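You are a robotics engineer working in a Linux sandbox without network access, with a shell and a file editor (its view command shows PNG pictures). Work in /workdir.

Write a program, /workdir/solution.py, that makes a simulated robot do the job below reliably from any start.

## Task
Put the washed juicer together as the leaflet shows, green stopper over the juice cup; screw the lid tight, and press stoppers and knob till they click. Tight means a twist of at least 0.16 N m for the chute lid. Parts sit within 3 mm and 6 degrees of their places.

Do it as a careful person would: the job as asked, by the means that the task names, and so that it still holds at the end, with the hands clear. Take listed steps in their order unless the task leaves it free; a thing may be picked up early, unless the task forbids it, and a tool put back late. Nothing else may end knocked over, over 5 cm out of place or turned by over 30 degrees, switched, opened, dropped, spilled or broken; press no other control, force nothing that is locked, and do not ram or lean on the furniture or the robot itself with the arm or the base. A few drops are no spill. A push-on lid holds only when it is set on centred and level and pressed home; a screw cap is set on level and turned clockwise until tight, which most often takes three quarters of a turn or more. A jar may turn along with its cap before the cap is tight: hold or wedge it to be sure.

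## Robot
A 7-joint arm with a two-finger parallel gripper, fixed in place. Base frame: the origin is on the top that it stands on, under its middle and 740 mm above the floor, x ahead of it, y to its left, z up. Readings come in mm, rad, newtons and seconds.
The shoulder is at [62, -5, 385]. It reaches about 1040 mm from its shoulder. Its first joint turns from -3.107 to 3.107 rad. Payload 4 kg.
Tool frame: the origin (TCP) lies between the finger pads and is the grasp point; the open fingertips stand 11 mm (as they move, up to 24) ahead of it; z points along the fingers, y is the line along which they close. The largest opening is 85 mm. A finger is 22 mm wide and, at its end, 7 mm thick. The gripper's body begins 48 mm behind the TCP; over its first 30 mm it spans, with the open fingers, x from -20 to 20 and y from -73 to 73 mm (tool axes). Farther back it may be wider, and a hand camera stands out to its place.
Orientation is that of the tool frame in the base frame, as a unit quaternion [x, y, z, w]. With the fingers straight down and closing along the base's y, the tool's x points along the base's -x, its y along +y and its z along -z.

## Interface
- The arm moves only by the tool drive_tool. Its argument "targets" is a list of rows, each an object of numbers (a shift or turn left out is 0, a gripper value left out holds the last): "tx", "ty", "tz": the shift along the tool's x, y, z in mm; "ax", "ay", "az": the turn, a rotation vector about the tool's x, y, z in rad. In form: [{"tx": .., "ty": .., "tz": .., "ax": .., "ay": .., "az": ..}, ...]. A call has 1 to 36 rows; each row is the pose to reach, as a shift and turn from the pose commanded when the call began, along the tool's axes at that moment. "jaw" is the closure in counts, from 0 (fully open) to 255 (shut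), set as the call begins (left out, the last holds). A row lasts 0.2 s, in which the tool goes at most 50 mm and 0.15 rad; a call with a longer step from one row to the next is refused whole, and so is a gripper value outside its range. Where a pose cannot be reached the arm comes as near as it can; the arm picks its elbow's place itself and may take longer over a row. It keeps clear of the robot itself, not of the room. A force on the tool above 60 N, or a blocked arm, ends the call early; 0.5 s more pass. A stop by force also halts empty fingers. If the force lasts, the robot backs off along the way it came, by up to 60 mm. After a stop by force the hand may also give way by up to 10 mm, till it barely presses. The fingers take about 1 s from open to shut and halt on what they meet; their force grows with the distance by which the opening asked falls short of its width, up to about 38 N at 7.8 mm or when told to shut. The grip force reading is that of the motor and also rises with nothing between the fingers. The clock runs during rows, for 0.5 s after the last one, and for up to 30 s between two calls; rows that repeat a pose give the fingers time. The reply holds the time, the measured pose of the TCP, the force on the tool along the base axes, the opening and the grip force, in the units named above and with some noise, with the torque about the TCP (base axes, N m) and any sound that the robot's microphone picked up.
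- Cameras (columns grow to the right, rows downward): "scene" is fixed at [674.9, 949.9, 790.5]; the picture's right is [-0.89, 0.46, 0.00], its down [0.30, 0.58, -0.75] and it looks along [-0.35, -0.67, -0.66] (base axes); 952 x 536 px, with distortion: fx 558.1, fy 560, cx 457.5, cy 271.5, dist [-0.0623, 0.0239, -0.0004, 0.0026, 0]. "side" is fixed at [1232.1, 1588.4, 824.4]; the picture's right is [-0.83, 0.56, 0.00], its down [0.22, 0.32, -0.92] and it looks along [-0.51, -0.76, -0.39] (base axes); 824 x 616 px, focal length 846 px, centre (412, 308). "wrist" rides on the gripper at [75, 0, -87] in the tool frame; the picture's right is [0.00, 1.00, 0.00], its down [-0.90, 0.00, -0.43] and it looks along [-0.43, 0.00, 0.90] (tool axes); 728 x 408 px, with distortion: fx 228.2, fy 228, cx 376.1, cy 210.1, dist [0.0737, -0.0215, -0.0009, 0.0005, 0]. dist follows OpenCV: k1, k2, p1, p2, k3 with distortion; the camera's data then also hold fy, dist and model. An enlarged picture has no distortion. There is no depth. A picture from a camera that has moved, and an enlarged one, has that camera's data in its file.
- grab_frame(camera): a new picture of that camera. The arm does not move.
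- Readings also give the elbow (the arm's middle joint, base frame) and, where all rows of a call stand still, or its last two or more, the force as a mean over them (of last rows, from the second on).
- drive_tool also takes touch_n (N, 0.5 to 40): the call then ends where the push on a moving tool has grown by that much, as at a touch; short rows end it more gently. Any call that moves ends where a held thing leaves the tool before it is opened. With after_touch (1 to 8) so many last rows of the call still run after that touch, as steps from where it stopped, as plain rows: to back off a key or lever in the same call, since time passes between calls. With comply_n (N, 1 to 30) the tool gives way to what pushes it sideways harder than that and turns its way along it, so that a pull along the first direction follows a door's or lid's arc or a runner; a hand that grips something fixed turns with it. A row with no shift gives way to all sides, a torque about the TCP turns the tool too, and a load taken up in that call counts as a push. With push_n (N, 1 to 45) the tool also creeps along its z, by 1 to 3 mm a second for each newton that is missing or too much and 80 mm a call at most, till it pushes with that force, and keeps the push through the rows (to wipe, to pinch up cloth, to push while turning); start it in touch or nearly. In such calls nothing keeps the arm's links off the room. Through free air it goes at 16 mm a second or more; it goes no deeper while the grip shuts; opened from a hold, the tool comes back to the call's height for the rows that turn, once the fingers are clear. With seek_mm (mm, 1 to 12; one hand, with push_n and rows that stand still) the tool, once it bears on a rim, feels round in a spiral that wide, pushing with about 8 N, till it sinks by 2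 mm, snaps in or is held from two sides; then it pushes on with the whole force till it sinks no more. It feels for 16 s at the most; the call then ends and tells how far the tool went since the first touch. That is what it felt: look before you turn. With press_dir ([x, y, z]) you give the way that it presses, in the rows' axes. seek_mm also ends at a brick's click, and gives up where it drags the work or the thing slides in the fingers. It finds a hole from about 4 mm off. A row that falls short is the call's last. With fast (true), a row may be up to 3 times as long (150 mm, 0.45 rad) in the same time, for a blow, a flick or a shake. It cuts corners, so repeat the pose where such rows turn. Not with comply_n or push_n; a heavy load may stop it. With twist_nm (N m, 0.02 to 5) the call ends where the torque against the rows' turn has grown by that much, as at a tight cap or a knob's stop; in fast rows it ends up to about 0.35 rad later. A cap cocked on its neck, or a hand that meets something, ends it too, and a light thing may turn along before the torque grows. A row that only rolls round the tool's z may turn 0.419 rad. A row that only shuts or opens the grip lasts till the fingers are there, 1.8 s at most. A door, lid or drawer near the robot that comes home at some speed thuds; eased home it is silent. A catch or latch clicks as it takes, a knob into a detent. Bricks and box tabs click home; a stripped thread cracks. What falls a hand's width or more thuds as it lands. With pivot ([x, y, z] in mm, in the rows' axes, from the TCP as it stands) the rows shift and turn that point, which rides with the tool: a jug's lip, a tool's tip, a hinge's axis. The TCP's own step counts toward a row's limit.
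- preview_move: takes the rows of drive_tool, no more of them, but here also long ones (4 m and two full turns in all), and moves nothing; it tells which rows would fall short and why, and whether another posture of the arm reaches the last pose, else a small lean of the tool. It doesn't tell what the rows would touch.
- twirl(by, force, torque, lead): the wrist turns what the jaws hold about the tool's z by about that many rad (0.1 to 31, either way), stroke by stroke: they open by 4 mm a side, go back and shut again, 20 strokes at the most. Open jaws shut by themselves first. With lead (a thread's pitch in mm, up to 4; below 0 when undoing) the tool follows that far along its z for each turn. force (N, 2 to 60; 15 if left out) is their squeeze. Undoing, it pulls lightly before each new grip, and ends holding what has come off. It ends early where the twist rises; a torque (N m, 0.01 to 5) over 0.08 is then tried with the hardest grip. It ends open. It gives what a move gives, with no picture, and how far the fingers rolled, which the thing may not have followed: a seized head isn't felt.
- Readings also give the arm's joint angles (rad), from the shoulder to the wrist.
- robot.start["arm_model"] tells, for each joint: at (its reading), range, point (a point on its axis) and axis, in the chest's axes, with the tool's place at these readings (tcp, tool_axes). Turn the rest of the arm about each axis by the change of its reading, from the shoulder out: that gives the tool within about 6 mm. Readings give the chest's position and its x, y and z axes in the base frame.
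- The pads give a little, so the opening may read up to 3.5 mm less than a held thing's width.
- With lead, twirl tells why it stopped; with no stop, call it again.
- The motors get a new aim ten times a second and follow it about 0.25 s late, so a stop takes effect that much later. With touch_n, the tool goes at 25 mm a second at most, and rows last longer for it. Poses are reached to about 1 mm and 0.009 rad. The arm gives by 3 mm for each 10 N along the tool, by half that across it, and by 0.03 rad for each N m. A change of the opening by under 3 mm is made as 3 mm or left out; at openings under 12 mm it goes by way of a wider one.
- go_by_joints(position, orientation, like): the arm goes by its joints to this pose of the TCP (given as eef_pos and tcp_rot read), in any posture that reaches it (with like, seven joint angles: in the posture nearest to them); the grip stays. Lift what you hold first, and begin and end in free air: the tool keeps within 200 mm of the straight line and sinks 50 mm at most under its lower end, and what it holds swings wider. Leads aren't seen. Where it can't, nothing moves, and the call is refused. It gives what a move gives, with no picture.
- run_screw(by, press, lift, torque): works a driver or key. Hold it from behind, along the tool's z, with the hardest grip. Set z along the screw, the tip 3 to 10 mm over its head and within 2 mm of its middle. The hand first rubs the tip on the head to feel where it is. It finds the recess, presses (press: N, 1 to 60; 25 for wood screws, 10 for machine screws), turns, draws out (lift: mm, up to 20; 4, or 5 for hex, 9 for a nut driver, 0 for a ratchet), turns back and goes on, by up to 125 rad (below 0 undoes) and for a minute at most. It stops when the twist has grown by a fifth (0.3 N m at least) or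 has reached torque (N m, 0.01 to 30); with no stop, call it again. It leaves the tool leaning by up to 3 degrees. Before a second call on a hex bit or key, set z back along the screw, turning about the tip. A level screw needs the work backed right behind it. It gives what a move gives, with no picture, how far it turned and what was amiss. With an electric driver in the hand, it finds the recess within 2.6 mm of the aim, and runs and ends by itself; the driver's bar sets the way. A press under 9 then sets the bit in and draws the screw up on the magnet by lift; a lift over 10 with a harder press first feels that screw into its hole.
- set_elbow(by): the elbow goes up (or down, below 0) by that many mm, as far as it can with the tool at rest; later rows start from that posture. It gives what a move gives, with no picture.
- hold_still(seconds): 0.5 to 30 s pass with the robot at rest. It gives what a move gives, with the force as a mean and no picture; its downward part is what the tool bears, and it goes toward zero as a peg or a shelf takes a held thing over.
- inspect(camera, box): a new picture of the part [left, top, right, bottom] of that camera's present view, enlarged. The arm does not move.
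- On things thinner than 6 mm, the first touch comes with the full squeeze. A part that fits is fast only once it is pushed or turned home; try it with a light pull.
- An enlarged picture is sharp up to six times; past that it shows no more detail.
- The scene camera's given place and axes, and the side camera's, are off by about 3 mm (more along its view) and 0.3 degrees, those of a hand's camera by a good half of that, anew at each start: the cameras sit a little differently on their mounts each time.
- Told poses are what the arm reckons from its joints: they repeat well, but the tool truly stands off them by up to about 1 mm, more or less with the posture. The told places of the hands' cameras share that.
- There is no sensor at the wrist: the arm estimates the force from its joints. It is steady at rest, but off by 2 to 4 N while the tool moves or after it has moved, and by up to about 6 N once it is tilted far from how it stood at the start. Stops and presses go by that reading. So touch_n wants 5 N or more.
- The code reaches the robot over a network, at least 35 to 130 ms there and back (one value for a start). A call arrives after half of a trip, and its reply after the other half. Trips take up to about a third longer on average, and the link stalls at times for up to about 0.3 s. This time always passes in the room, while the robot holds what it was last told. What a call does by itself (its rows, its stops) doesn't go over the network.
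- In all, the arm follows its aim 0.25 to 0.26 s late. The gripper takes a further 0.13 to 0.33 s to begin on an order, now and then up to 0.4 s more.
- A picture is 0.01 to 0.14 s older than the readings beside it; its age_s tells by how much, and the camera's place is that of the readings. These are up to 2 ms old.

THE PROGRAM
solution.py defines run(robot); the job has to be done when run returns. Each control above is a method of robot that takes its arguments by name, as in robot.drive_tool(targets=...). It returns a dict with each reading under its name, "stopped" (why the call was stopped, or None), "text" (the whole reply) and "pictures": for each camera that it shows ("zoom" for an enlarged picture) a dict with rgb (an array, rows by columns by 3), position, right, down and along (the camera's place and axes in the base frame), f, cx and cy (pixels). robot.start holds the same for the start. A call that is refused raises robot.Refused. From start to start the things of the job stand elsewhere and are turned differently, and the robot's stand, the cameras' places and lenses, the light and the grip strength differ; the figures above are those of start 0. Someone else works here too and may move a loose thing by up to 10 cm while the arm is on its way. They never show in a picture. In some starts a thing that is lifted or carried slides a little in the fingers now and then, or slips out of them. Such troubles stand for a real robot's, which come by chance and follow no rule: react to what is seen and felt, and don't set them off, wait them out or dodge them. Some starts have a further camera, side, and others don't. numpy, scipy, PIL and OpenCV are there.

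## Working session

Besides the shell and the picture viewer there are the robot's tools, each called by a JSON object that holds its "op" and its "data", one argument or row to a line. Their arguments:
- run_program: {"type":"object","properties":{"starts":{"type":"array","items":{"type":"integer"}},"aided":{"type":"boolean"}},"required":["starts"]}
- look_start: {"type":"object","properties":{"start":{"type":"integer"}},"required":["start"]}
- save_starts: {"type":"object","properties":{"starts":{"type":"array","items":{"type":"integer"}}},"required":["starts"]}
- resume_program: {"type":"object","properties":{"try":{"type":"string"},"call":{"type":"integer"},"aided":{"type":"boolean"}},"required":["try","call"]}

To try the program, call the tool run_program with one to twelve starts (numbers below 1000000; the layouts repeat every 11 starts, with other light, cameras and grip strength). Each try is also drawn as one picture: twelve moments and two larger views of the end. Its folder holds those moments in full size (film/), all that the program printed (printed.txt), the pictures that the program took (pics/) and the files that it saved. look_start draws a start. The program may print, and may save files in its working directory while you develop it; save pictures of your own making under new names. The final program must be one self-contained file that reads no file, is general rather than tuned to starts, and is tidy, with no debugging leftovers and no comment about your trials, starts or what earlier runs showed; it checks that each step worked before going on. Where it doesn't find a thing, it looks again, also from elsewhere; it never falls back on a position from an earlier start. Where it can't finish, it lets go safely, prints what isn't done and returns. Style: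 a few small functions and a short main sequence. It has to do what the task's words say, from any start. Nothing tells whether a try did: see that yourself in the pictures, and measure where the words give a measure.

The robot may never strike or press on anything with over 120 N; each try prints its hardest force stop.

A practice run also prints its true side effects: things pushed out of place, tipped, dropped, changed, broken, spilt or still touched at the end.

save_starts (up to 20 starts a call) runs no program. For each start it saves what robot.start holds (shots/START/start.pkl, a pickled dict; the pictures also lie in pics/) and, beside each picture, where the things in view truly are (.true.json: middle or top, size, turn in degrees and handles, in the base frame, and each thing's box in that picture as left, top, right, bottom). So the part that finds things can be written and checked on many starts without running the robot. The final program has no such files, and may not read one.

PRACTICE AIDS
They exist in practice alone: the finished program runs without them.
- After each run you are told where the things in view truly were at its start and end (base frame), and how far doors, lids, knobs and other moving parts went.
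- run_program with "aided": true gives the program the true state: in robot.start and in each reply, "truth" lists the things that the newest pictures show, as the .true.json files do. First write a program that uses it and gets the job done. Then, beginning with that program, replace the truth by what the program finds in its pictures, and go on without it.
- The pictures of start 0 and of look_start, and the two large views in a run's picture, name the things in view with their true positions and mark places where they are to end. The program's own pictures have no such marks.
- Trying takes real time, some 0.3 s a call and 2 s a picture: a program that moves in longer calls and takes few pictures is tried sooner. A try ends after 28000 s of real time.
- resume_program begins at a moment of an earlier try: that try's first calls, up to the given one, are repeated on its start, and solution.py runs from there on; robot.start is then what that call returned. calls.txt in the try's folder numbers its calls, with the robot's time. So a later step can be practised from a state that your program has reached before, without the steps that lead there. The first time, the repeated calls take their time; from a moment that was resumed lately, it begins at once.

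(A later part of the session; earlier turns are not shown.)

```bash
cd /workdir; cat src/50_world.py src/60_fit.py
```

```text
# ---------------------------------------------------------------- the table and free ways over it

MAT_TOP = 12.0


@dataclass(eq=False)
class Thing:
    shape: Shape
    frame: np.ndarray

    @property
    def middle(self):
        return carry(self.frame, self.shape.middle)

    @property
    def corners(self):
        return carry(self.frame, self.shape.corners)

    def distance(self, points):
        return self.shape.distance(carry(inverse(self.frame), points))


class Table:
    """What is known of the mat and of the things on and around it. The mat's y points towards the robot."""

    def __init__(self, mat, half):
        self.mat, self.half, self.things, self.fitted = mat, half, {}, []

    def others(self, name):
        return [thing for other, thing in self.things.items() if other != name]

    def levels(self, spot, radius):
        """The heights that the ground has near a spot."""
        outside = box_distance(carry(inverse(self.mat), spot)[:2], -self.half, self.half)
        return np.array([MAT_TOP] * int(outside < radius) + [0.0] * int(outside > -radius))

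    def vacant_ground(self, things):
        """A fine grid of places on and around the mat, and which of them these things leave free."""
        x, y = np.meshgrid(*(np.arange(-half - 170, half + 170, 3.0) for half in self.half))
        places = carry(self.mat, np.dstack([x, y, MAT_TOP * ((abs(x) < self.half[0]) & (abs(y) < self.half[1]))]))
        vacant = self.room_distance(places) > 0
        for thing in things:
            vacant &= length(places[..., :2] - thing.middle[:2]) > thing.shape.radius
        return places, vacant

    def ground_distance(self, points):
        on_mat = carry(inverse(self.mat), points)
        return np.minimum(points[..., 2], box_distance(on_mat, [*-self.half, -50], [*self.half, MAT_TOP]))

    def room_distance(self, points):
        """The distance to the robot's own stand, to the wall, and to the strip behind the mat where the leaflet leans."""
        x, y, z = np.moveaxis(carry(inverse(self.mat), points), -1, 0)
        leaflet = np.maximum(np.maximum(self.half[1] + 25 + 0.35 * z - y, z - 275), 35 - x)
        column = np.maximum(length(points[..., :2] - SHOULDER[:2]) - 55, z - 440)
        pole = length(points[..., :2] - POLE) - 40
        return np.min([leaflet, column, pole, box_distance(points, (-110, -145, 0), (120, 245, 105)), x + self.half[0] + 170], 0)

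    def gap(self, points, radii, skip=None):
        """For each group of spheres, how far it stays from everything but the skipped thing."""
        gaps = self.ground_distance(points) - radii
        above = gaps.min(-1) > 0
        points, left = points[above], gaps[above] + radii
        left, squares = np.minimum(left, self.room_distance(points)), length(points) ** 2
        for thing in self.others(skip):
            near = squares - 2 * points @ thing.middle < (thing.shape.size + radii + 25) ** 2 - thing.middle @ thing.middle
            left[near] = np.minimum(left[near], thing.distance(points[near])) if near.any() else 0
        gaps[above] = left - radii
        return gaps.min(-1)

    def clearance(self, frames, spheres, skip=None):
        """The gap for spheres that ride on each of these frames."""
        return self.gap(carry(frames, spheres[0]), spheres[1], skip)

    def strain(self, joints):
        """What speaks against postures: joints near their ends, a twisted wrist, an elbow swung out, links near things."""
        room = np.minimum(joints - JOINT_LOW, JOINT_HIGH - joints)
        cost, possible = np.full(joints.shape[:-1], np.inf), room.min(-1) > 0
        joints, room = joints[possible], room[possible]
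        elbow, wrist = place_of(joint_frames(joints)[3:5])
        links = [elbow + (end - elbow) * share for end, shares in ((SHOULDER, (0, 0.2, 0.4)), (wrist, (0.25, 0.5, 0.75))) for share in shares]
        cramped = np.sum(np.maximum(0, 1 - room / [0.4, 0.3, 0.4, 0.2, 0.4, 0.3, 0.8]) ** 2, 1)
        swung = abs(np.cross(unit((wrist - SHOULDER) * [1, 1, 0]), elbow - SHOULDER)[:, 2])
        cost[possible] = np.where(self.gap(np.stack(links, 1), 65) > 0, 2 * cramped + swung / 200 + 0.2 * abs(joints[:, 4]), np.inf)
        return cost

    def effort(self, tools, near=None):
        """The postures for tool poses, and what speaks against each, counting the way from the joint angles near."""
        options = postures(tools)
        return options, self.strain(options) + 0.8 * (options[..., 5] < 0) + (0 if near is None else 0.3 * length(options - near))


def within_reach(tools):
    """Tool poses drawn in towards the shoulder, or pushed out from it, as far as the arm's reach demands."""
    wrist = wrist_of(tools)
    level = wrist * [1, 1, 0]
    reach = np.clip(length(level), *(np.sqrt(np.maximum(span ** 2 - wrist[..., 2] ** 2, 120 ** 2)) for span in (265, 718)))
    return shift(unit(level) * reach[..., None] - level) @ tools


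def raised(tool, spheres, height):
    """A tool pose lifted till its spheres are above a height."""
    return within_reach(shift(Z * max(0, height - np.min(carry(tool, spheres[0])[:, 2] - spheres[1]))) @ tool)


def route(arm, table, goal, posture, spheres):
    """The lowest way to a pose and posture that keeps well clear of everything: straight up, across by the joints, straight down.

    Returns how much room it has to spare, its tool poses, and the joint angles of its stretch across."""
    best = -np.inf, None, None
    for height in range(140, 420, 40):
        up, down = (straight(tool, raised(tool, spheres, height), 6) for tool in (arm.tool, goal))
        across = np.linspace(followed(arm.joints, up)[-1], followed(posture, down)[-1], 17)
        path = np.concatenate([arm.tool[None], up, tool_pose(across[1:-1]), down[::-1], goal[None]])
        gaps = table.clearance(path, spheres)
        wanted = [min(gaps[end], 20) - 2 + 0.03 * length(place_of(path) - place_of(path[end])) ** 1.3 for end in (0, -1)]
        spare = np.min(gaps - np.minimum(np.min(wanted, 0), 20) * np.r_[np.full(7, 0.3), np.ones(16), np.full(6, 0.3)])
        spare -= 10 * np.isinf(table.strain(across[4:]).max())
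        best = (spare, path, across) if spare > best[0] + 1 else best
        if spare >= 0:
            break
    return best


def best_route(arm, table, goal, spheres, onward):
    """The route to the easiest posture from which the arm can go on along a path."""
    options, costs = (each[:, 0] for each in table.effort(goal[None], arm.joints))
    options, costs, best = options[np.isfinite(costs)], costs[np.isfinite(costs)], (-np.inf, None, None)
    costs += [np.minimum(table.strain(followed(option, onward)), 60).mean() for option in options]
    for option in options[np.argsort(costs)][np.sort(costs) < costs.min(initial=np.inf) + 8]:
        if best[0] < -3:
            best = max(best, route(arm, table, goal, option, spheres), key=lambda found: found[0])
    log('route', round(best[0], 1)) if best[0] < -3 else 0  #dev
    if best[0] < -25:
        raise Trouble("the arm has no free way there")
    return best[1:]


def travel(arm, table, goal, opening=None, onward=()):
    """Takes the hand, with what it holds, to a pose over the things in its way. From there it can go on to the onward poses."""
    spheres = joined(hand_spheres(max(arm.opening, opening or 0)), arm.load_spheres())
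    onward, jaw = paced(np.array([goal, goal, *onward]), 35, 0.12), {} if opening is None else {"jaw": jaw_counts(opening)}
    arm.raise_elbow()
    path, across = best_route(arm, table, goal, spheres, onward)
    if table.strain(followed(arm.joints, paced(np.concatenate([path, onward]), 35, 0.12)))[2:].max(initial=0) < 3.2:
        arm.follow(path, **jaw)
    else:
        arm.follow(path[:7], **jaw)
        arm.go_by_joints(across)
        arm.follow(np.concatenate([arm.tool[None], path[-7:]]))
    if arm.miss(goal) > 5:
        arm.follow(np.array([arm.tool, goal]))
    if arm.miss(goal) > 8:
        raise Trouble("the arm does not get there")


def viewpoint(arm, table, target, distance, side, across=None, name=None):
    """A tool pose from which the camera looks at a target from about that side, with the fingers out of the way.

    The picture's long side lies along the direction called across, and nothing stands before the thing named."""
    azimuth, tilt, roll = combinations(full_turn(12), [0, 0.2, 0.4, 0.6, 0.8], full_turn(16))
    sights = shift(target) @ about(Z, azimuth) @ about(Y, tilt) @ about(Z, roll - azimuth + np.arctan2(*table.mat[1::-1, 0]))
    tools = sights @ shift(Z * distance) @ POINTING_DOWN @ about(X, -0.21) @ inverse(CAMERA)
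    cost = table.effort(tools, arm.joints)[1].min(0) + 3 * angle_between(axis_of(sights), unit(side))
    if across is not None:
        cost += 8 * (1 - abs(tools[:, :3, 1] @ across))
    if name:
        points, eyes = table.things[name].corners[::5], target + distance * axis_of(sights[::16])
        cost += 4 * np.repeat([hidden_by(table.others(name), points, eye).mean() for eye in eyes], 16)
    spheres = hand_spheres(FULLY_OPEN)
    cost += np.maximum(0, 25 - table.clearance(tools, spheres))
    cost += np.maximum(0, 130 - np.min(carry(tools, spheres[0])[..., 2] - spheres[1], 1))
    if not np.isfinite(cost.min()):
        raise Trouble("no place to look from")
    return tools[np.argmin(cost)]

# ---------------------------------------------------------------- fitting shapes to pictures

def edge_offsets(view, pixels, normals, reach):
    """How far along its normal the likeliest edge lies from each pixel, and how clear it is (0 to 1)."""
    steps = np.arange(-np.ceil(2.5 * reach) - 2, np.ceil(2.5 * reach) + 3)
    profiles = sample(view.smooth, pixels[:, None] + steps[:, None] * normals[:, None])
    slopes = length(profiles[:, 2:] - profiles[:, :-2]) / 2
    before, here, after = slopes[:, :-2], slopes[:, 1:-1], slopes[:, 2:]
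    clarity = np.where((here > before) & (here >= after), here ** 2 / (here ** 2 + 12), 0)
    best = np.arange(len(pixels)), np.argmax(clarity * np.sqrt(here) * np.exp(-0.5 * (steps[2:-2] / reach) ** 2), 1)
    between = 0.5 * (before - after)[best] / np.minimum((before - 2 * here + after)[best], -1e-6)
    return steps[2:-2][best[1]] + np.clip(between, -0.5, 0.5), clarity[best]


def edge_equations(view, thing, others, pivot, reach):
    """Weighted equations for the turn and shift of a thing about a pivot, and of the camera, that bring its edges onto the picture's."""
    points, normals, weights = view.outline(thing, others)
    points = carry(thing.frame, points)
    pixels, scale = view.project(points), view.scale(thing.middle)
    reach = max(reach * scale, 1.0)
    offsets, clarity = edge_offsets(view, pixels, normals, reach)
    weights = np.sqrt(view.holds(pixels, 2 + reach) * weights * clarity / (1 + (2 * offsets / reach) ** 2)) / (1.5 + 0.7 * scale)
    seen = carry(inverse(view.camera), points)
    pull = view.f / seen[:, 2:] * np.c_[normals, -np.sum(normals * seen[:, :2], 1) / seen[:, 2]]
    own_pull = pull @ (inverse(view.camera) @ pivot)[:3, :3]
    return np.c_[np.cross(carry(inverse(pivot), points), own_pull), own_pull, -np.cross(seen, pull), -pull, offsets] * weights[:, None]


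def refine(thing, views, others, slack, pivot=None, reach=3.0, camera_slack=(0,) * 6):
    """The thing with its edges drawn onto those of the pictures.

    Slack tells how far it may turn about and shift along the pivot's axes; reach, how far off its edges may be."""
    pivot = shift(thing.middle) if pivot is None else pivot
    slack, change, first, arm = np.r_[slack, camera_slack], np.zeros(12), inverse(pivot) @ thing.frame, views[0].arm
    error, views = arm.camera_error, showing(views, thing) or views[:1]
    for step in np.geomspace(reach, 0.5, 9):
        equations = np.vstack([edge_equations(view, thing, others, pivot @ pose(change[:3], change[3:6]), step) for view in views])
        rates = equations[:, :12] * slack
        change += slack * np.linalg.solve(rates.T @ rates + np.eye(12), rates.T @ equations[:, 12] - change / (slack + 1e-12))
        thing, arm.camera_error = Thing(thing.shape, pivot @ pose(change[:3], change[3:6]) @ first), error @ pose(change[6:9], change[9:])
    return thing


def showing(views, thing):
    return [view for view in views if view.holds(view.project(thing.middle), -0.5 * thing.shape.size * view.scale(thing.middle))]


def tally(view, thing, others, tolerance, offsets, free=None):
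    """For each shift of a thing: how much of its edges a picture shows, how much it could show, and the same for its colours."""
    most = 2000 if len(offsets) == 1 else 60
    points, normals, weights = view.outline(thing, others)
    skip = len(points) // most + 1
    x, y, held = view.project_shifted(carry(thing.frame, points[::skip]), offsets, free)
    direction = np.float32(np.round(np.arctan2(normals[::skip, 1], normals[::skip, 0]) / np.pi * 8) % 8)
    misses = lookup(view.edge_distances, x, y + direction * len(view.rgb)) / np.float32(1 + tolerance * view.scale(thing.middle))
    edges = [(held * np.maximum(0, 1 - misses ** 2)) @ weights[::skip] * skip, held @ weights[::skip] * skip]
    points, colours = thing.shape.patches(carry(inverse(thing.frame), place_of(view.camera)))
    skip = 3 * len(points) // most + 1
    points, colours = carry(thing.frame, points[::skip]), colours[::skip]
    x, y, held = view.project_shifted(points, offsets, free)
    weights = skip * view.shows(points, others) * [1 + 5 * np.hypot(*COLOURS[colour][0][:2]) for colour in colours]
    return np.array(edges + [(held * likeness(lookup(view.tones, x, y), colours)) @ weights, held @ weights])


def rating(tallies):
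    """A mark from 0 to 1 for the edges and colours that are borne out; little evidence counts against them."""
    return tallies[0] / (tallies[1] + 10) * np.sqrt(tallies[2] / (tallies[3] + 3))


def agreement(thing, views, others, tolerance=1.5, offsets=np.zeros((1, 3))):
    """How well the pictures bear out a thing when it is shifted by each offset."""
    return rating(sum((tally(view, thing, others, tolerance, offsets) for view in showing(views, thing)), np.zeros((4, len(offsets)))))


def peaks(heat, places, radius, count):
    heat = (heat * (heat == ndimage.maximum_filter(heat, int(radius / 2) + 3))).ravel()
    best = np.argsort(-heat)[:count]
    return places.reshape(-1, 3)[best[heat[best] > 0.5 * heat.max()]]


def upright_spots(shape, views, others, places, vacant):
    """The places where the pictures look most like the shape standing."""
    tallies = np.zeros((4, *vacant.shape))
    for view in views:
        inside, below = vacant & view.holds(view.project(places + shape.middle), 0), np.r_[place_of(view.camera)[:2], MAT_TOP]
        tallies[:, inside] += tally(view, Thing(shape.core, shift(below)), [], 3, places[inside] - below, view.unexplained(others))
    return peaks(rating(tallies), places, shape.radius, 5)


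def coloured_spots(shape, views, others, places, vacant):
    """The places where the pictures show the shape's colour, and edges that cross, which nothing else explains."""
    heat, cover = np.zeros((2, *vacant.shape))
    for view in views:
        free, pixels = view.unexplained(others), view.project(places + Z * min(shape.height / 2, shape.radius))
        window = (int(2 * shape.size * view.f / view.camera[2, 3]) + 1,) * 2
        edges = [cv2.blur(free * (part == 0), window) for part in np.split(view.edge_distances, 8)]
        crossing = np.sqrt(np.maximum(np.max(np.minimum(edges[:4], edges[4:]), 0), 0))
        heat += view.holds(pixels) * sample(crossing * cv2.blur(free * likeness(view.tones, [shape.colour]), window), pixels)
        cover += view.holds(pixels)
    return peaks(ndimage.gaussian_filter(heat / (cover + 0.5), shape.size / 12) * vacant, places, shape.size, 4)


def turned(core, shape, views):
    """A shape on its core, turned so that the details on its sides match the pictures best."""
    details = [Shape(lathe) for lathe in shape.lathes[1:]]
    frames = core.frame @ about(Z, full_turn(90))
    return Thing(shape, max(frames, key=lambda frame: sum(agreement(Thing(detail, frame), views, [core], 4)[0] for detail in details)))


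def lying(shape, views, table, spot):
    """The leaning and lying poses near a spot that match the pictures best, roughly."""
    step, levels = 2 + shape.radius / 20, table.levels(spot, shape.size + 15)
    span = step * np.arange(-np.ceil(4 + shape.size / 12), np.ceil(4 + shape.size / 12) + 1)
    offsets = np.transpose(combinations(span, span, levels - levels[0]))
    azimuth, tilt = combinations(full_turn(24), [0.3, 0.6, 0.9, 1.2, np.pi / 2, 1.85, 2.1])
    found = []
    for turn in [*(about(Z, azimuth) @ about(Y, tilt)), about(Y, np.pi)]:
        frame = shift(np.r_[(spot - carry(turn, shape.middle))[:2], levels[0] - carry(turn, shape.corners)[:, 2].min()]) @ turn
        scores = agreement(Thing(shape, frame), views, [], step, offsets)
        found.append((scores.max(), Thing(shape, shift(offsets[np.argmax(scores)]) @ frame)))
    return [thing for _, thing in sorted(found, key=lambda entry: -entry[0])[:6]]


def settle(thing, views, others, reach=3.0):
    """A loose thing refined; one that stands stays level on its ground."""
    if axis_of(thing.frame)[2] > 0.9999:
        return refine(thing, views, others, (0, 0, 0.1, 5, 5, 0), reach=reach)
    thing = refine(thing, views, others, (0.2, 0.2, 0.2, 5, 5, 2), reach=reach)
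    return Thing(thing.shape, thing.frame @ about(Z, np.arctan2(-thing.frame[2, 1], -thing.frame[2, 0]) * thing.shape.round))


def overlap(thing, other):
    depth = -np.min(other.shape.distance(carry(inverse(other.frame) @ thing.frame, thing.shape.skin[0])))
    return depth > 2 or length(thing.middle - other.middle) < 0.8 * other.shape.radius


def best_of(guesses, views, others):
    things = [settle(thing, views, others) for thing in guesses]
    scored = [(agreement(thing, views, others)[0], thing) for thing in things if not any(overlap(thing, other) for other in others)]
    return max(scored + [(0, None)], key=lambda entry: entry[0])


def search(name, views, table):
    """How well a thing matches the pictures at best, and in which pose."""
    shape, others = SHAPES[name], table.others(name)
    ground = table.vacant_ground(others)
    best = best_of([Thing(shape.core, shift(spot)) for spot in upright_spots(shape, views, others, *ground)], views, others)
    if not shape.round:
        return best_of([turned(best[1], shape, views)] if best[1] else [], views, others)
    for spot in coloured_spots(shape, views, others, *ground) if best[0] < SURE else ():
        score, thing = best_of(lying(shape, views, table, spot), views, others)
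        best = (score, thing) if score > 1.1 * best[0] else best
        if best[0] > SURE:
            break
    return best


SURE = 0.55
```

```bash
cd /workdir; cat src/70_look.py src/75_grasp.py
```

```text
# ---------------------------------------------------------------- looking

FOUND = 0.38


def ball(thing, spare):
    """Points round a thing that a picture of it should hold."""
    return (thing.corners[::5, None] + spare * np.vstack([np.eye(3), -np.eye(3)])).reshape(-1, 3)


def survey(arm, table, stations):
    """Overlapping pictures across the mat, taken at these places along it."""
    views, (along, across, _) = [], table.mat[:3, :3].T
    stations = sorted(stations, reverse=bool(carry(inverse(table.mat), place_of(arm.tool))[0] > np.mean(stations)))
    for index, x in enumerate(stations):
        travel(arm, table, viewpoint(arm, table, carry(table.mat, np.array([x, -10, 30])), 480, Z + across * 0.2 * (-1) ** index, across))
        views.append(arm.picture(carry(table.mat, np.transpose(combinations([x], [-table.half[1] - 70, table.half[1] + 60], [0, 80])))))
    return views


def whole_length(table, count):
    return np.linspace(-1, 1, count) * (table.half[0] + 60)


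def balance_colours(arm, table, views):
    x, y, z = combinations(*(np.linspace(-half, half, 40) for half in table.half), [MAT_TOP])
    pixels = [view.project(carry(table.mat, np.c_[x, y, z])) for view in views]
    arm.gains = MAT_COLOUR / np.percentile(np.vstack([sample(view.rgb, at)[view.holds(at)] for view, at in zip(views, pixels)]), 60, 0)


def trace_mat(table, views):
    """Fits the mat's sides to where its blue ends in close pictures."""
    equations, steps = [], np.arange(-30, 30) + 0.5
    for outward in (X, -X, Y, -Y):
        reach, side = abs(outward[:2]) @ table.half, np.cross(Z, outward)
        along = np.linspace(-1, 1, 60) * (abs(side[:2]) @ table.half)
        points = carry(table.mat, Z * MAT_TOP + along[:, None, None] * side + (reach + steps[:, None]) * outward)
        for view in views:
            pixels = view.project(points)
            blue = sample(view.tones, pixels) @ [-1, 1, 0] > 0.07
            good = view.holds(pixels).all(1) & blue[:, 0] & (np.diff(blue).sum(1) == 1)
            if carry(inverse(table.mat), place_of(view.camera)) @ outward < reach:
                equations += [(*outward[:2], -at, *abs(outward[:2]), count - 30) for at, count in zip(along[good], blue[good].sum(1))]
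    equations = np.vstack([equations, 0.1 * np.eye(5, 6)])
    change = least_squares(lambda change: equations[:, :5] @ change - equations[:, 5], np.zeros(5), loss="soft_l1", f_scale=0.5).x
    table.mat, table.half = table.mat @ pose(Z * change[2], (*change[:2], 0)), table.half + change[3:]


def calibrate(arm, table, views):
    """Finds how the hand's camera sits on its mount, from views of the motor base with the hand turned several ways."""
    base = table.things["base"]
    along, across, _ = base.frame[:3, :3].T
    for side, wide in ((along / 2, across), (0, along), (-along / 2, across), (-across / 2, along)):
        travel(arm, table, viewpoint(arm, table, base.middle, 330, Z + side, wide))
        views = views + [arm.picture(base.corners)]
    table.things["base"] = refine(settle(base, views, []), views, [], (0, 0, 0.1, 5, 5, 0), camera_slack=(0.004,) * 3 + (2, 2, 3))


def locate(table, names, views):
    """Puts those of the named things on the table that the pictures show, and returns the rest."""
    for name in names:
        score, thing = search(name, views, table)
        if score > FOUND:
            table.things[name] = thing
    return [name for name in names if name not in table.things]


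def look_for(arm, table, names, rounds):
    """Searches round by round of pictures until the named things are found."""
    views = []
    for stations in rounds:
        views = views + survey(arm, table, stations) if names else views
        names = locate(table, names, views)
    if set(names) & set(PARTS):
        raise Trouble("I can't find the " + ", the ".join(names))


def look_again(arm, table, names):
    """Finds things that are not where they were, looking near their old places first."""
    old = [carry(inverse(table.mat), table.things.pop(name).middle)[0] for name in names if name in table.things]
    stations = whole_length(table, 11)
    near = np.min(abs(stations[:, None] - np.array(old + [1e9])), 1) < 210
    look_for(arm, table, [name for name in SHAPES if name in names], [each for each in (stations[near], stations[~near], whole_length(table, 8)) if len(each)])


def first_sight(arm):
    """The mat as the fixed camera shows it, if need be with the arm out of the way."""
    mat = find_mat(View(arm.robot.start["pictures"]["scene"]))
    if mat is None:
        arm.stand_clear()
        mat = find_mat(View(arm.robot.grab_frame(camera="scene")["pictures"]["scene"]))
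    if mat is None:
        raise Trouble("I can't see the mat")
    return Table(*mat)


def look_over_table(arm):
    """Finds the mat, the motor base and all the parts."""
    table = first_sight(arm)
    views = survey(arm, table, whole_length(table, 10))
    balance_colours(arm, table, views)
    if locate(table, ["base"], views):
        look_for(arm, table, ["base"], [whole_length(table, 13)])
    calibrate(arm, table, views)
    trace_mat(table, views)
    look_for(arm, table, locate(table, list(SHAPES)[1:], views), [whole_length(table, 13)])
    return table


def close_views(arm, table, name):
    """Pictures of a standing thing from two sides, or of a lying one from one side and from both ends."""
    thing = table.things[name]
    lies = abs(axis_of(thing.frame)[2]) < 0.7
    along = unit((axis_of(thing.frame) if lies else np.cross(Z, thing.middle - SHOULDER)) * [1, 1, 0])
    along *= np.sign(along @ (place_of(arm.tool) - thing.middle)) or 1
    across = np.cross(Z, along) * (np.sign(np.cross(Z, along) @ (SHOULDER - thing.middle)) or 1)
    views = []
    for side in (along, across, -along) if lies else (along, -along):
        travel(arm, table, viewpoint(arm, table, thing.middle, 215 + thing.shape.size, Z + 0.6 * side, name=name))
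        views.append(arm.picture(ball(thing, 15)))
    return views


def missing(thing, view, others):
    """Whether a picture should show a thing and does not."""
    tallies = tally(view, thing, others, 2.5, np.zeros((1, 3)))[:, 0]
    whole = thing.shape.edges(carry(inverse(thing.frame), place_of(view.camera)))[2].sum()
    return tallies[1] > 0.4 * whole and rating(tallies) < 0.22


def study(arm, table, name):
    """Measures a loose part from close by, after finding it again if it is gone. Returns the pictures."""
    for _ in range(3):
        thing, others = table.things[name], table.others(name)
        views = close_views(arm, table, name)
        thing = polish(polish(thing, views, table, name), views, table, name)
        log('study', name, agreement(thing, views, others), thing.middle, axis_of(thing.frame))  #dev
        if agreement(thing, views, others)[0] > 0.3 and not any(missing(thing, view, others) for view in views):
            table.things[name] = thing
            return views
        look_again(arm, table, [name])
    raise Trouble("it is never where I last saw it")


def rivals(thing, table):
    """The thing and the poses that it is easily mistaken for, each with a weight for how likely it is."""
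    shape, middle, axis = thing.shape, thing.middle, axis_of(thing.frame)
    hinge = unit(np.cross(Z, axis + 1e-6 * X))
    swung = lambda angle: shift(middle) @ about(hinge, angle) @ shift(-middle) @ thing.frame
    frames = [thing.frame, swung(np.pi), *(swung(angle) for angle in ((0.02,) if axis[2] > 0.9999 else (-0.25, 0.25)))]
    frames += [shift((*middle[:2], level)) for level in table.levels(middle, 10) if shape.round and 0.8 < abs(axis[2]) < 0.9999]
    return [(1.1 if frame[2, 2] > 0.9999 else 0.9 if frame[2, 2] < -0.9 else 1.0, Thing(shape, frame)) for frame in frames]


def polish(thing, views, table, name):
    """The pose at or near a thing's own that matches close pictures best."""
    others = table.others(name)
    fits = [(weight, settle(nudged(rival, views, others), views, others, 2)) for weight, rival in rivals(thing, table)]
    return max(fits, key=lambda fit: fit[0] * agreement(fit[1], views, others, 0.7)[0])[1]


def nudged(thing, views, others, axes=(X, Y), span=6.4):
    """The thing shifted along two axes to where it matches the pictures best."""
    steps = np.arange(-span, span + 0.1, 0.8 if span < 7 else 1)
    offsets = np.transpose(combinations(steps, steps)) @ axes
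    scores = agreement(thing, views, others, 1, offsets) - 0.003 * length(offsets)
    return Thing(thing.shape, shift(offsets[np.argmax(scores)]) @ thing.frame)

# ---------------------------------------------------------------- the parts, and how to hold them

@dataclass
class Part:
    """Where a part goes, on which thing, and where the fingers may close on it.

    They close to the width on a line from low to high, given as (radius, height); at radius 0 they span the part."""
    on: str
    at: tuple
    width: float
    low: tuple
    high: tuple
    lean: float = np.pi  # how far the hand may lean against that line
    squeeze: float = 7.5
    finish: str = ""
    stands: bool = True
    overshoot: float = 4  # how far past its seat it is sent when it is lowered
    push: float = 10  # and how hard at the most


PARTS = {  # in the order of the leaflet
    "knob": Part("base", (122, 55, 9), 25.6, (0, 1), (0, 14), finish="press"),
    "brush": Part("base", (-122, 55, 8), 20, (0, 20), (0, 50)),
    "juice cup": Part("base", (100, 0, 8), 59, (0, 50), (0, 85), squeeze=6),
    "pulp cup": Part("base", (-100, 0, 8), 59, (0, 50), (0, 85), squeeze=6),
    "sieve": Part("juice cup", (0, 0, 64.5), 59.6, (0, 20), (0, 30)),
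    "drum": Part("base", (0, 0, 115.7), 4.2, (49.7, 25), (49.7, 55), lean=0.45),
    "yellow stopper": Part("drum", (-81, 0, 22.5), 18, (0, 14.5), (0, 25), finish="bridge", stands=False, overshoot=-1.5, push=7),
    "green stopper": Part("drum", (81, 0, 22.5), 18, (0, 14.5), (0, 25), finish="bridge", stands=False, overshoot=-1.5, push=7),
    "seal": Part("base", (0, 0, 115.7), 23.4, (0, 1.5), (0, 18.5), squeeze=5),
    "wiper": Part("drum", (0, 0, 3), 8, (42.4, 53), (42.4, 65), lean=0.45),
    "strainer": Part("drum", (0, 0, 3), 77.4, (0, 68), (0, 79)),
    "auger": Part("base", (0, 0, 136), 17.8, (0, 53), (0, 70)),
    "lid": Part("drum", (0, 0, 46.3), 40, (0, 87), (0, 112), lean=0, squeeze=40, finish="screw"),
    "hopper": Part("lid", (0, 0, 85), 4.3, (27, 23.3), (45, 40.3), lean=0.45),
    "pusher": Part("hopper", (0, 0, -29), 40, (0, 57), (0, 91))}
GAP = 7  # between each open finger and the part
PADS_GIVE, BACK_OFF = 3, 60


def opened(part):
    return min(part.width + 2 * GAP, FULLY_OPEN)


def released(part):
    return min(part.width + 2 * GAP - 4, FULLY_OPEN)


@cache
def holds(name):
    """Tool poses in a part's frame that close on it, each spun about the part's axis in 24 steps, and what speaks against each."""
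    part, shape = PARTS[name], SHAPES[name]
    (low_radius, low), (radius, high) = part.low, part.high
    span = np.hypot(radius - low_radius, high - low)
    leans = [lean for lean in np.arange(-15, 16) * np.pi / 16 if abs(lean) <= part.lean]
    downs = [-7, -3.5, -1, *np.linspace(0.2, 1, 5) * span]
    lean, down, depth, roll = combinations(leans, downs, [0, 1.5, 3, 5, 8, 12, 16], [0, np.pi] if radius else [0])
    line = shift((0, radius, high)) @ about(X, -np.arctan2(radius - low_radius, high - low))
    tools = line @ shift(-np.outer(down, Z)) @ about(Y, np.pi + lean) @ about(Z, roll) @ shift(np.outer(depth - tip_reach(part.width), Z))
    touched = carry(inverse(tools) @ line, -np.outer(np.arange(0.25, span, 0.5), Z)) - Z * tip_reach(part.width)
    on_pad = (abs(touched[..., 0]) < 10.5) & (touched[..., 2] < -0.5) & (touched[..., 2] > -35)
    contact, bite = np.sum(on_pad, 1) / 2, np.max(-touched[..., 2] * on_pad, 1)
    own = [np.min(shape.distance(carry(tools @ shift(-Z * back), centres)) - radii, 1)
           for back, (centres, radii) in [(0, hand_spheres(part.width))] + [(back, hand_spheres(opened(part))) for back in (0, 10, 25, 45)]]
    good = (contact >= 6) & (bite > 2) & (own[0] > (-2.5 if radius else -1)) & (np.min(own[1:], 0) > 2)
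    cost = 30 / np.maximum(contact, 1) + 6 / np.maximum(bite, 1) + abs(lean) * (4 if radius else 0.8) + 0.02 * depth
    return about(Z, full_turn(24)) @ tools[good, None], cost[good]


def slant(tools):
    """What speaks against a hand that does not point down, or has one finger above the other."""
    return np.where(tools[..., 2, 2] < 0.06, 0.8 * angle_between(axis_of(tools), -Z) ** 2 + 2 * abs(tools[..., 2, 1]), np.inf)


def awkwardness(table, tools, width, opening, skip):
    """What speaks against tool poses at which the fingers close or open: the slant, the reach, and things in the way."""
    cost, back, gaps = slant(tools), tools @ shift(-Z * BACK_OFF), np.full(tools.shape[:-2], 12.0)
    poses = [(tools, width - PADS_GIVE), (tools, opening), (back, opening), (shift(Z * 60) @ back, opening), (shift(Z * 50) @ tools, width),
             (shift(Z * 20) @ tools, width), (tools @ shift(-Z * 15), opening), (tools @ shift(-Z * 35), opening)]
    for index, (each, jaw) in enumerate(poses):
        left = np.isfinite(cost) & (gaps > 0.3)
        if left.any():
            gaps[left] = np.minimum(gaps[left], table.clearance(each[left], hand_spheres(jaw), skip))
            cost[left] += table.effort(each[left])[1].min(0) / 2 if index in (0, 2, 4) else 0
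    return np.where(gaps > 0.3, cost + 5 / (np.maximum(gaps, 0) + 0.7), np.inf)


def plan_move(table, name, start, goal):
    """The best way to take a part from one frame to another: its cost, the tool's pose in the part's frame, and the part's final frame."""
    part, (tools, cost) = PARTS[name], holds(name)
    turning = np.zeros((24, 24)) if SHAPES[name].round else np.where(np.eye(24), 0, np.inf)
    at_least = cost + slant(start @ tools).min(1) + slant(goal @ tools).min(1) + 1
    best = np.inf, None, None
    for batch in np.array_split(np.argsort(at_least), len(cost) // 30 + 1):
        if at_least[batch[0]] >= best[0]:
            break
        picking = awkwardness(table, start @ tools[batch], part.width, opened(part), name)
        batch, picking = (each[np.isfinite(picking).any(1)] for each in (batch, picking))
        if not len(batch):
            continue
        placing = awkwardness(table, goal @ tools[batch], part.width, released(part), name)
        total = cost[batch, None, None] + picking[:, :, None] + placing[:, None, :] + turning
        hold, first, last = np.unravel_index(np.argmin(total), total.shape)
        if total.min() < best[0]:
            best = total.min(), tools[batch[hold], first], goal @ tools[batch[hold], last] @ inverse(tools[batch[hold], first])
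    return best


def resting_places(table, name):
    """Frames for a part, standing and lying, on free spots of the mat that are easy to reach."""
    shape = SHAPES[name]
    x, y, z = combinations(*(np.arange(50 - half, half - 50, 15) for half in table.half), [MAT_TOP])
    spots = carry(table.mat, np.c_[x, y, z])
    homeward = unit((SHOULDER - spots) * [1, 1, 0])
    room = np.min([thing.distance(spots + up * (Z + homeward)) for thing in table.others(name) for up in (5, 40, 80)], 0) - shape.radius
    marks = np.minimum(room, 70) - 0.2 * abs(length(spots[:, :2] - SHOULDER[:2]) - 480)
    for side in (x < 0, x >= 0):
        best = np.argmax(np.where(side, marks, -np.inf))
        if PARTS[name].stands:
            yield shift(spots[best])
        for angle in (np.pi / 2, -np.pi / 2):
            yield shift(spots[best] + Z * shape.radius) @ pose(np.cross(Z, homeward[best]) * angle) @ shift(-shape.middle)


def plan(table, name, goal):
    """The next move of a part: straight to its goal if that goes well, else to where it can be taken anew."""
    start = table.things[name].frame
    moves = [(*plan_move(table, name, start, goal), True)]
    for rest in resting_places(table, name) if moves[0][0] > 18 else ():
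        cost, hold, frame = plan_move(table, name, start, rest)
        if cost < min(move[0] for move in moves):
            onward = plan_move(table, name, rest, goal)[0]
            moves.append((cost + min(onward, 30 + 20 * (axis_of(rest) @ axis_of(start) > 0.9) - 10 * axis_of(rest)[2]), hold, frame, False))
    log('plan', name, [(round(float(move[0]), 1), move[3]) for move in moves])  #dev
    cost, *move = min(moves, key=lambda move: move[0])
    if not np.isfinite(cost):
        raise Trouble("I can't get the fingers round it")
    return move
```

```bash
cd /workdir; cat src/80_handle.py src/85_finish.py src/90_main.py; cat dev/tail_log.py dev/t_all.py dev/lg.sh dev/build.sh
```

```text
# ---------------------------------------------------------------- picking up and putting down

def check_surroundings(arm, table, centre):
    """Looks round a place for loose parts that are not where they were, and finds them again."""
    nearby = {name: thing for name, thing in table.things.items()
              if name in PARTS and name not in table.fitted and length(thing.middle - centre) < 230}
    view = arm.picture(centre + 200 * np.array([X, Y, -X, -Y]))
    doubtful = [name for name, thing in nearby.items() if missing(thing, view, table.others(name))]
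    gone = [name for name in doubtful if missing(nearby[name], arm.picture(ball(nearby[name], 15)), table.others(name))]
    log('doubtful', doubtful, gone)  #dev
    if gone:
        look_again(arm, table, gone)
        raise Trouble("the " + " and the ".join(gone) + " had moved")


def last_look(arm, table, name, views):
    """Measures a part once more from where the hand is, and makes sure that it has stayed put."""
    thing, others = table.things[name], table.others(name)
    view = arm.picture(ball(thing, 15))
    shifted = nudged(thing, [view], others, span=16)
    here, there = (agreement(each, [view], others)[0] for each in (thing, shifted))
    log('before', name, round(here, 2), round(there, 2), shifted.middle - thing.middle, thing.middle, axis_of(thing.frame))  #dev
    if missing(thing, view, others) or (length(shifted.middle - thing.middle) > 4 and there > 1.3 * here):
        table.things[name] = shifted
        raise Trouble("it has moved")
    table.things[name] = settle(thing, views + [view], others, 1.5)
    return table.things[name]


def reach_round(arm, table, name, hold, views):
    """Brings the open fingers round a part."""
    grasp = table.things[name].frame @ hold
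    travel(arm, table, grasp @ shift(-Z * BACK_OFF), opened(PARTS[name]), [grasp, within_reach(shift(Z * 160) @ grasp)])
    check_surroundings(arm, table, place_of(grasp))
    grasp = last_look(arm, table, name, views).frame @ hold
    arm.home_in(grasp @ shift(-Z * BACK_OFF))
    arm.glide(grasp, touch_n=9)
    if arm.stopped:
        raise Trouble("the fingers met something")
    arm.home_in(grasp)


def pick_up(arm, table, name, hold, views):
    """Closes on a part and notes how it sits in the fingers. Returns a picture of that."""
    def centred(thing):
        return Thing(thing.shape, shift(arm.tool[:3, 1] * (inverse(hold) - inverse(arm.tool) @ thing.frame)[1, 3]) @ thing.frame)

    part = PARTS[name]
    reach_round(arm, table, name, hold, views)
    arm.set_jaw(part.width - part.squeeze)
    if not max(1.2, part.width - 5.5) < arm.opening < part.width + 3:
        raise Trouble(f"the fingers closed to {arm.opening} mm")
    thing = centred(table.things.pop(name))
    arm.load = Thing(thing.shape, inverse(arm.tool) @ thing.frame)  #dev
    view = arm.picture(ball(thing, 15))
    seen = refine(thing, [view], table.others(name), (0, 0, 0, 1.5, 1.5, 0.5), reach=1.5)
    log('held', name, 'correction', (seen.middle - thing.middle) @ arm.tool[:3, :3])  #dev
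    arm.load = Thing(thing.shape, inverse(arm.tool) @ centred(seen).frame)
    return view


def edge_profiles(view, load, points):
    """How much of an edge a picture shows above and below points of the load, in steps of 0.1 mm."""
    placed = carry(view.told @ inverse(CAMERA) @ load.frame, points)
    pixels = view.project(placed[:, None] + np.outer(np.arange(-120, 121) / 10, view.told[:3, 1]))
    slopes = np.sum(np.gradient(sample(view.smooth, pixels), axis=1) ** 2, -1) * view.holds(pixels)
    slopes /= slopes + 9 * np.median(np.append(slopes[slopes > 0], 1))
    return slopes - ndimage.uniform_filter1d(slopes, 25)


def has_slid(arm, first_view):
    """Whether the edges of the part in the fingers have shifted since a first picture was taken."""
    view = arm.picture(ball(arm.carried, 15))
    keep('load', name=arm.robot.watch, load=arm.load.frame, first=dump(first_view), now=dump(view), error=arm.camera_error, gains=arm.gains, truth=arm.robot.true)  #dev
    points, normals, weights = first_view.outline(Thing(arm.load.shape, first_view.told @ inverse(CAMERA) @ arm.load.frame), [])
    before, after = (edge_profiles(each, arm.load, points) for each in (first_view, view))
    weights = weights * normals[:, 1] ** 2
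    matches = np.array([np.sum(weights @ (before[:, 100:-100] * after[:, start:start + 41])) for start in range(201)])
    log('slid?', (np.argmax(matches) - 100) / 10, round(matches[92:109].max() / np.r_[matches[:88], matches[113:]].max(), 2))  #dev
    return weights.sum() > 5 and matches[92:109].max() < 0.75 * np.r_[matches[:88], matches[113:]].max()


def aim(arm, table, name, target):
    """How far a thing lies to the side of its known place, seen from where the hand is: the arm's own small errors."""
    thing, view = table.things[name], arm.picture(ball(target, 20))
    seen = refine(thing, [view], table.others(name) + [arm.carried] * bool(arm.load), (0, 0, 0, 1.5, 1.5, 0.5), reach=2)
    log('aim', name, seen.middle - thing.middle)  #dev
    return shift((seen.middle - thing.middle) * [1, 1, 0])


def entry_height(table, shape, goal):
    """How far above its goal a part that comes straight down first nears anything."""
    lifts = np.arange(0, 100, 2.0)
    gaps = table.clearance(shift(np.outer(lifts, Z)) @ goal, (shape.corners, np.zeros(len(shape.corners))))
    return lifts[gaps < 4].max(initial=0)


def lower(arm, part, seated):
    """Lowers the part in the fingers to its seat. Where it stops short it is tried again, also a little to each side."""
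    end = shift(-Z * part.overshoot) @ seated
    for force, aside in zip([7] + [part.push] * 6, 1.2 * np.array([0 * X, 0 * X, 0 * X, X, -X, Y, -Y])):
        if aside.any():
            arm.home_in(shift(aside + Z * (arm.tool[2, 3] - end[2, 3] + 3)) @ end)
        arm.glide(shift(aside) @ end, step=4, touch_n=force)
        log('down off', place_of(arm.tool) - place_of(seated))  #dev
        if arm.tool[2, 3] < seated[2, 3] + 3.5:
            return
    if arm.tool[2, 3] > seated[2, 3] + 7.5:
        raise Trouble("it does not go in")


def put_down(arm, table, name, goal, support=None, first_view=None):
    """Carries the part in the fingers over its goal, sees that it is still held as it was, and lowers it until it bears."""
    entry, seated = entry_height(table, SHAPES[name], goal), goal @ inverse(arm.load.frame)
    arm.follow(np.array([arm.tool, shift(Z * 50) @ arm.tool]))
    travel(arm, table, shift(Z * (entry + 25)) @ seated, onward=[seated, seated @ shift(-Z * BACK_OFF)])
    if support:
        seated = aim(arm, table, support, Thing(SHAPES[name], goal)) @ seated
    if first_view and has_slid(arm, first_view):
        raise Trouble("it slid in the fingers")
    arm.home_in(shift(Z * (entry + 3)) @ seated)
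    lower(arm, PARTS[name], seated)


def let_go(arm, table, name):
    """Opens the fingers and backs off."""
    if arm.load:
        table.things[name], arm.load = arm.carried, None
    arm.set_jaw(max(released(PARTS[name]), arm.opening))
    arm.glide(within_reach(arm.tool @ shift(-Z * BACK_OFF)))


def move_part(arm, table, name, views):
    """Takes a part one move nearer to its place, or back to where it was if it does not go there."""
    origin = table.things[name].frame
    hold, goal, final = plan(table, name, goal_of(table, name))
    first_view = pick_up(arm, table, name, hold, views)
    try:
        put_down(arm, table, name, goal, *((PARTS[name].on, first_view) if final else ()))
    except Trouble:
        if arm.load:
            put_down(arm, table, name, origin)
        raise
    let_go(arm, table, name)
    if final:
        table.things[name] = Thing(SHAPES[name], goal)


# ---------------------------------------------------------------- checking, pressing and screwing

LID_TRAVEL = 3.8  # how far the lid sinks from resting on the drum to tight


def goal_of(table, name):
    return table.things[PARTS[name].on].frame @ shift(PARTS[name].at)


def seating(table, name, views):
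    """How far above its place a part sits, or None if the pictures do not show it there. One that is there is noted as level."""
    thing, goal, others = table.things[name], goal_of(table, name), table.others(name)
    if length(thing.middle - carry(goal, thing.shape.middle)) > 12:
        return None
    spin = about(Z, turn_of(inverse(goal) @ thing.frame)[2] * (not thing.shape.round))
    guesses = [Thing(thing.shape, goal @ shift(Z * rise) @ spin) for rise in (0, -LID_TRAVEL, 4)]
    fits = [refine(guess, views, others, (0.05, 0.05, 0.05, 3, 3, 3), reach=2.5) for guess in guesses]
    scores = [agreement(each, views, others, 0.7)[0] for each in fits + [thing]]
    off = inverse(goal) @ fits[np.argmax(np.multiply(scores[:3], (1.1, 1, 1)))].frame
    log('measured', name, np.array(scores), place_of(off), turn_of(off) * 57.3, 'tilt', round(angle_between(axis_of(off), Z) * 57.3, 1))  #dev
    x, y, z = carry(off, Z * thing.shape.height) - Z * thing.shape.height
    if max(scores[:3]) < 0.8 * scores[3] or np.hypot(x, y) > 4 or not -7 < z < 3 or angle_between(axis_of(off), Z) > 0.09:
        return None
    height = -LID_TRAVEL * (PARTS[name].finish == "screw" and z < -LID_TRAVEL / 2)
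    table.things[name] = settle(Thing(thing.shape, goal @ shift((x, y, height)) @ spin), views, others, 1.5)
    return z


def press_down(arm, table, name, tools, costs, opening, limit):
    """Presses on a part from the easiest of these tool poses, in short steps that keep the hand over its mark, till it clicks."""
    tool = tools[np.argmin(costs + awkwardness(table, shift(Z * 5) @ tools, opening, opening, name) + table.effort(tools, arm.joints)[1].min(0))]
    travel(arm, table, shift(Z * 30) @ tool, opening, [tool])
    arm.set_jaw(opening)
    tool = aim(arm, table, name, table.things[name]) @ tool
    arm.home_in(shift(Z * 3) @ tool)
    clicks, pushed = arm.clicks, np.zeros(3)
    for _ in range(16):
        step = (place_of(tool) - place_of(arm.tool)) * [1.5, 1.5, 0] - Z * np.clip((limit - arm.force[2]) / 3, 0, 2.5)
        arm.drive(np.array([shift(step) @ arm.tool] * 3))
        pushed += step
        if arm.clicks > clicks or arm.force[2] > limit - 3 or arm.stopped or arm.tool[2, 3] < tool[2, 3] - 9:
            break
    log('pressed', name, arm.clicks - clicks, arm.force, place_of(arm.tool) - place_of(tool))  #dev
    arm.glide(shift(-pushed) @ arm.tool, step=8)
    arm.glide(shift(Z * 45) @ arm.tool)


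def press_knob(arm, table, name):
    """Presses the knob home with the shut fingers."""
    top = carry(table.things[name].frame, Z * KNOB.height)
    azimuth, lean, roll = combinations(full_turn(8), [0, 0.15, 0.3], full_turn(12))
    tools = shift(top) @ about(Z, azimuth) @ about(Y, np.pi + lean) @ about(Z, roll + azimuth) @ shift(-Z * tip_reach(0))
    press_down(arm, table, name, tools, 10 * lean, 0, 42)


def press_stopper(arm, table, name, outside):
    """Presses a stopper with one open finger while the other bears on the drum's rim, as the loose drum would tip otherwise.

    The pads curl inwards under load, so the finger's inner edge is set this far outside the stopper's axis."""
    drum, rim = table.things["drum"].frame, np.array([50.4, 0, DRUM.height + 0.7])
    top = carry(inverse(drum) @ table.things[name].frame, Z * (SHAPES[name].height + 1))
    apart = np.arccos((top[:2] @ top[:2] + rim[0] ** 2 - (FULLY_OPEN - outside + 2) ** 2) / (2 * length(top[:2]) * rim[0]))
    tools = []
    for side in (apart, -apart):
        across = unit(carry(about(Z, np.arctan2(top[1], top[0]) + side), rim) - top)
        down = unit(across * across[2] - Z)
        tool = shift(top + across * (FULLY_OPEN / 2 - outside) - down * tip_reach(FULLY_OPEN))
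        tool[:3, :3] = np.c_[np.cross(across, down), across, down]
        tools += [drum @ tool, drum @ tool @ about(Z, np.pi)]
    press_down(arm, table, name, np.array(tools), 0, FULLY_OPEN, 52)


def screw_tight(arm, table, name, views):
    """Turns the lid by its chute till the twist rises, and sees that it has gone down its thread."""
    frame = table.things[name].frame
    reach_round(arm, table, name, plan_move(table, name, frame, frame)[1], views)
    arm.call("twirl", by=12, force=25, torque=0.25, lead=4)
    tight = "torque asked for" in (arm.stopped or "")
    let_go(arm, table, name)
    table.things[name] = Thing(LID, goal_of(table, name) @ shift(-Z * LID_TRAVEL))
    height = seating(table, name, study(arm, table, name))
    if not tight or height is None or height > -LID_TRAVEL / 2:
        raise Trouble("it is not tight yet")


def finish(arm, table, name, views):
    """Makes a part that sits in its place fast, if it is one that has to be."""
    how = PARTS[name].finish
    if how == "screw":
        screw_tight(arm, table, name, views)
    if how == "press":
        press_knob(arm, table, name)
    for outside in (4.5, 3.5, 5.5) if how == "bridge" else ():
        if not arm.clicks:
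            press_stopper(arm, table, name, outside)
    if how in ("press", "bridge") and not arm.clicks:
        raise Trouble("it has not clicked")


# ---------------------------------------------------------------- the job

def face_robot(table, name):
    """The seal is the same both ways up: the end that is easier to reach counts as its top."""
    thing = table.things[name]
    if name == "seal" and axis_of(thing.frame) @ (2 * Z + unit((SHOULDER - thing.middle) * [1, 1, 0])) < 0:
        table.things[name] = Thing(thing.shape, thing.frame @ pose(X * np.pi, Z * thing.shape.height))


def recover(arm, table, name):
    """Sets down what is still in the fingers, lets go, and finds a part that has been dropped."""
    if arm.load:
        arm.glide(shift(-Z * (arm.carried.corners[:, 2].min() + 4)) @ arm.tool, step=4, touch_n=7)
    let_go(arm, table, name)
    if name not in table.things:
        look_again(arm, table, [name])


def fit_part(arm, table, name):
    """Looks at a part and moves it until it is seen in its place, then makes it fast."""
    arm.clicks = 0
    arm.robot.watch = name  #dev
    for _ in range(9):
        try:
            views = study(arm, table, name)
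            face_robot(table, name)
            if seating(table, name, views) is not None:
                finish(arm, table, name, views)
                table.fitted.append(name)
                return
            move_part(arm, table, name, views)
        except Trouble as trouble:
            print(f"{name}: {trouble}")
            log(f"TROUBLE {name}: {trouble}")  #dev
            recover(arm, table, name)
    raise Trouble(f"the {name} does not go into its place")


def run(robot):
    arm, to_do = Arm(robot), list(PARTS)
    try:
        table = look_over_table(arm)
        while to_do:
            fit_part(arm, table, to_do[0])
            to_do.pop(0)
        print("The juicer is put together.")
    except Trouble as trouble:
        print(f"Stopped, because {trouble}. Not done: {', '.join(to_do)}.")
    arm.stand_clear()

# ---- dev
import pickle, time, os
def log(*x):
    with open('log.txt','a') as f: print(*x,file=f)
np.set_printoptions(suppress=True,precision=2,linewidth=200)
def dump(v): return dict(rgb=v.rgb,f=v.f,centre=v.centre,told=v.told,opening=v.opening)
_kept=[0]
def keep(kind,**d):
    _kept[0]+=1; pickle.dump(d,open(f'{kind}_{_kept[0]:02d}.pkl','wb')); log('kept',f'{kind}_{_kept[0]:02d}')
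def brief(t):
    t=t.replace('\n',' | ')+' |'
    for k in ('elbow','chest position','chest axes',"joints allow a turn about the tool's z of",'tcp_rot'): t=re.sub(r'\| '+k+r': [^|]*','',t)
    for a,b in (('eef_pos','p'),('joint angles','q'),('grip_width','w'),('gripper_force','gf'),('torque','T'),('mean force','mF'),('force: ','F: '),(': ',' '),
                ("; the commanded pose now lies on the row's line, as far along as the tool got",''),('the force on the tool changed by as much as was asked','TOUCH')): t=t.replace(a,b)
    return t
KEY={'clear juice cup':'juice cup','black pulp cup':'pulp cup','green froth sieve':'sieve','juicer drum':'drum','orange shaft seal':'seal','grey wiper frame':'wiper','mesh strainer':'strainer','brown auger':'auger','red hopper':'hopper','black pusher':'pusher','mesh brush':'brush','green juice stopper':'green stopper','yellow pulp stopper':'yellow stopper','chute lid':'lid','speed knob':'knob','juicer motor base':'base'}
class Spy:
    def __init__(s,r): s.r=r; s.start=r.start; s.Refused=r.Refused; s.n=0; s.watch=None; s.arm=None; s.true=None
    def resumed(s):
        s.start=dict(s.start); s.start.update({k:v for k,v in s.r.hold_still(seconds=.5).items() if k!='pictures'}); s.start['pictures']=s.r.grab_frame(camera='wrist')['pictures']; return s
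    def __getattr__(s,k):
        def f(**kw):
            s.n+=1
            try: r=getattr(s.r,k)(**kw)
            except s.r.Refused as e:
                log(f'#{s.n} {k} REFUSED',e); raise
            o={a:(len(b) if a=='targets' else np.round(b,2) if a=='press_dir' else b) for a,b in kw.items() if a not in('position','orientation','like','camera')}
            extra=''
            if 'eef_pos' not in r and 'heard' in r['text']: log('SOUND',r['text'][:300])
            for t in r.get('truth') or []:
                if KEY.get(t['name'])==s.watch and k in('inspect','grab_frame'):
                    s.true=t; extra=f"TRUE {t['centre']} tilt {t['tilt']} yaw {t['yaw']}"
                    if s.arm and s.arm.load: extra+=f" true-believed in tool {carry(inverse(s.arm.tool),np.array(t['centre']))-s.arm.load.middle} tilt {57.3*angle_between(axis_of(s.arm.tool@s.arm.load.frame),Z):.1f}"
            log(f'#{s.n}',k[:5],*[f'{a}={b}' for a,b in o.items()],brief(r['text']) if 'eef_pos' in r and k!='preview_move' else r['text'][:150].replace('\n',' ') if k=='preview_move' else '',extra)
            return r
        return f
def outside(robot,point,half=60,camera='scene'):
    p=robot.grab_frame(camera=camera)['pictures'][camera]; v=View(p); c=v.project(np.array(point,float)); h=half*v.scale(np.array(point,float))
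    k=p['rgb'].shape[1]/p['rgb'].shape[0]
    return robot.inspect(camera=camera,box=[int(c[0]-h*k),int(c[1]-h),int(c[0]+h*k),int(c[1]+h)])
def save_state(arm,table,name):
    pickle.dump(dict(error=arm.camera_error,gains=arm.gains,mat=table.mat,half=table.half,frames={k:t.frame for k,t in table.things.items()},fitted=table.fitted,call=arm.robot.n),open(f'state_{name}.pkl','wb'))
    log('STATE',name,'call',arm.robot.n,'cpu',round(time.process_time()))
def restore(robot,path):
    r=Spy(robot).resumed(); arm=Arm(r); r.arm=arm; st=pickle.load(open(path,'rb')); arm.camera_error=st['error']; arm.gains=st['gains']
    table=Table(st['mat'],st.get('half',np.array([450.,180]))); table.things={k:Thing(SHAPES[k],f) for k,f in st['frames'].items()}; table.fitted=st['fitted']
    return arm,table
def run(robot):
    r=Spy(robot); arm=Arm(r); r.arm=arm; to_do=list(PARTS)
    try:
        table=look_over_table(arm)
        log('cam',place_of(arm.camera_error),turn_of(arm.camera_error)*1e3,arm.gains,'mat',table.half,place_of(inverse(table.things['base'].frame)@table.mat))
        for k,t in table.things.items(): log('found',k,t.middle,axis_of(t.frame))
        save_state(arm,table,'survey')
        while to_do:
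            log('=====',to_do[0]); fit_part(arm,table,to_do[0]); save_state(arm,table,to_do.pop(0))
        print('done')
    except Trouble as t: print('STOPPED',t,to_do)
    arm.stand_clear()
#!/bin/bash
sed 's/| q [^|]*//; s/| mF [^|]*//; s/inspe box=[^]]*]/pic/; s/press_dir=[^]]*]//; s/drive targets=/d/; s/ t [0-9.]* |//; s/fast=[A-Za-z]*//' | cut -c1-${1:-200}
#!/bin/bash
cd /workdir; if [ -n "$1" ]; then cat src/*.py dev/tail_log.py "$@" > solution.py; else cat src/*.py | grep -v '#dev$' > solution.py; fi
python3 -c "import ast;ast.parse(open('solution.py').read())"
```

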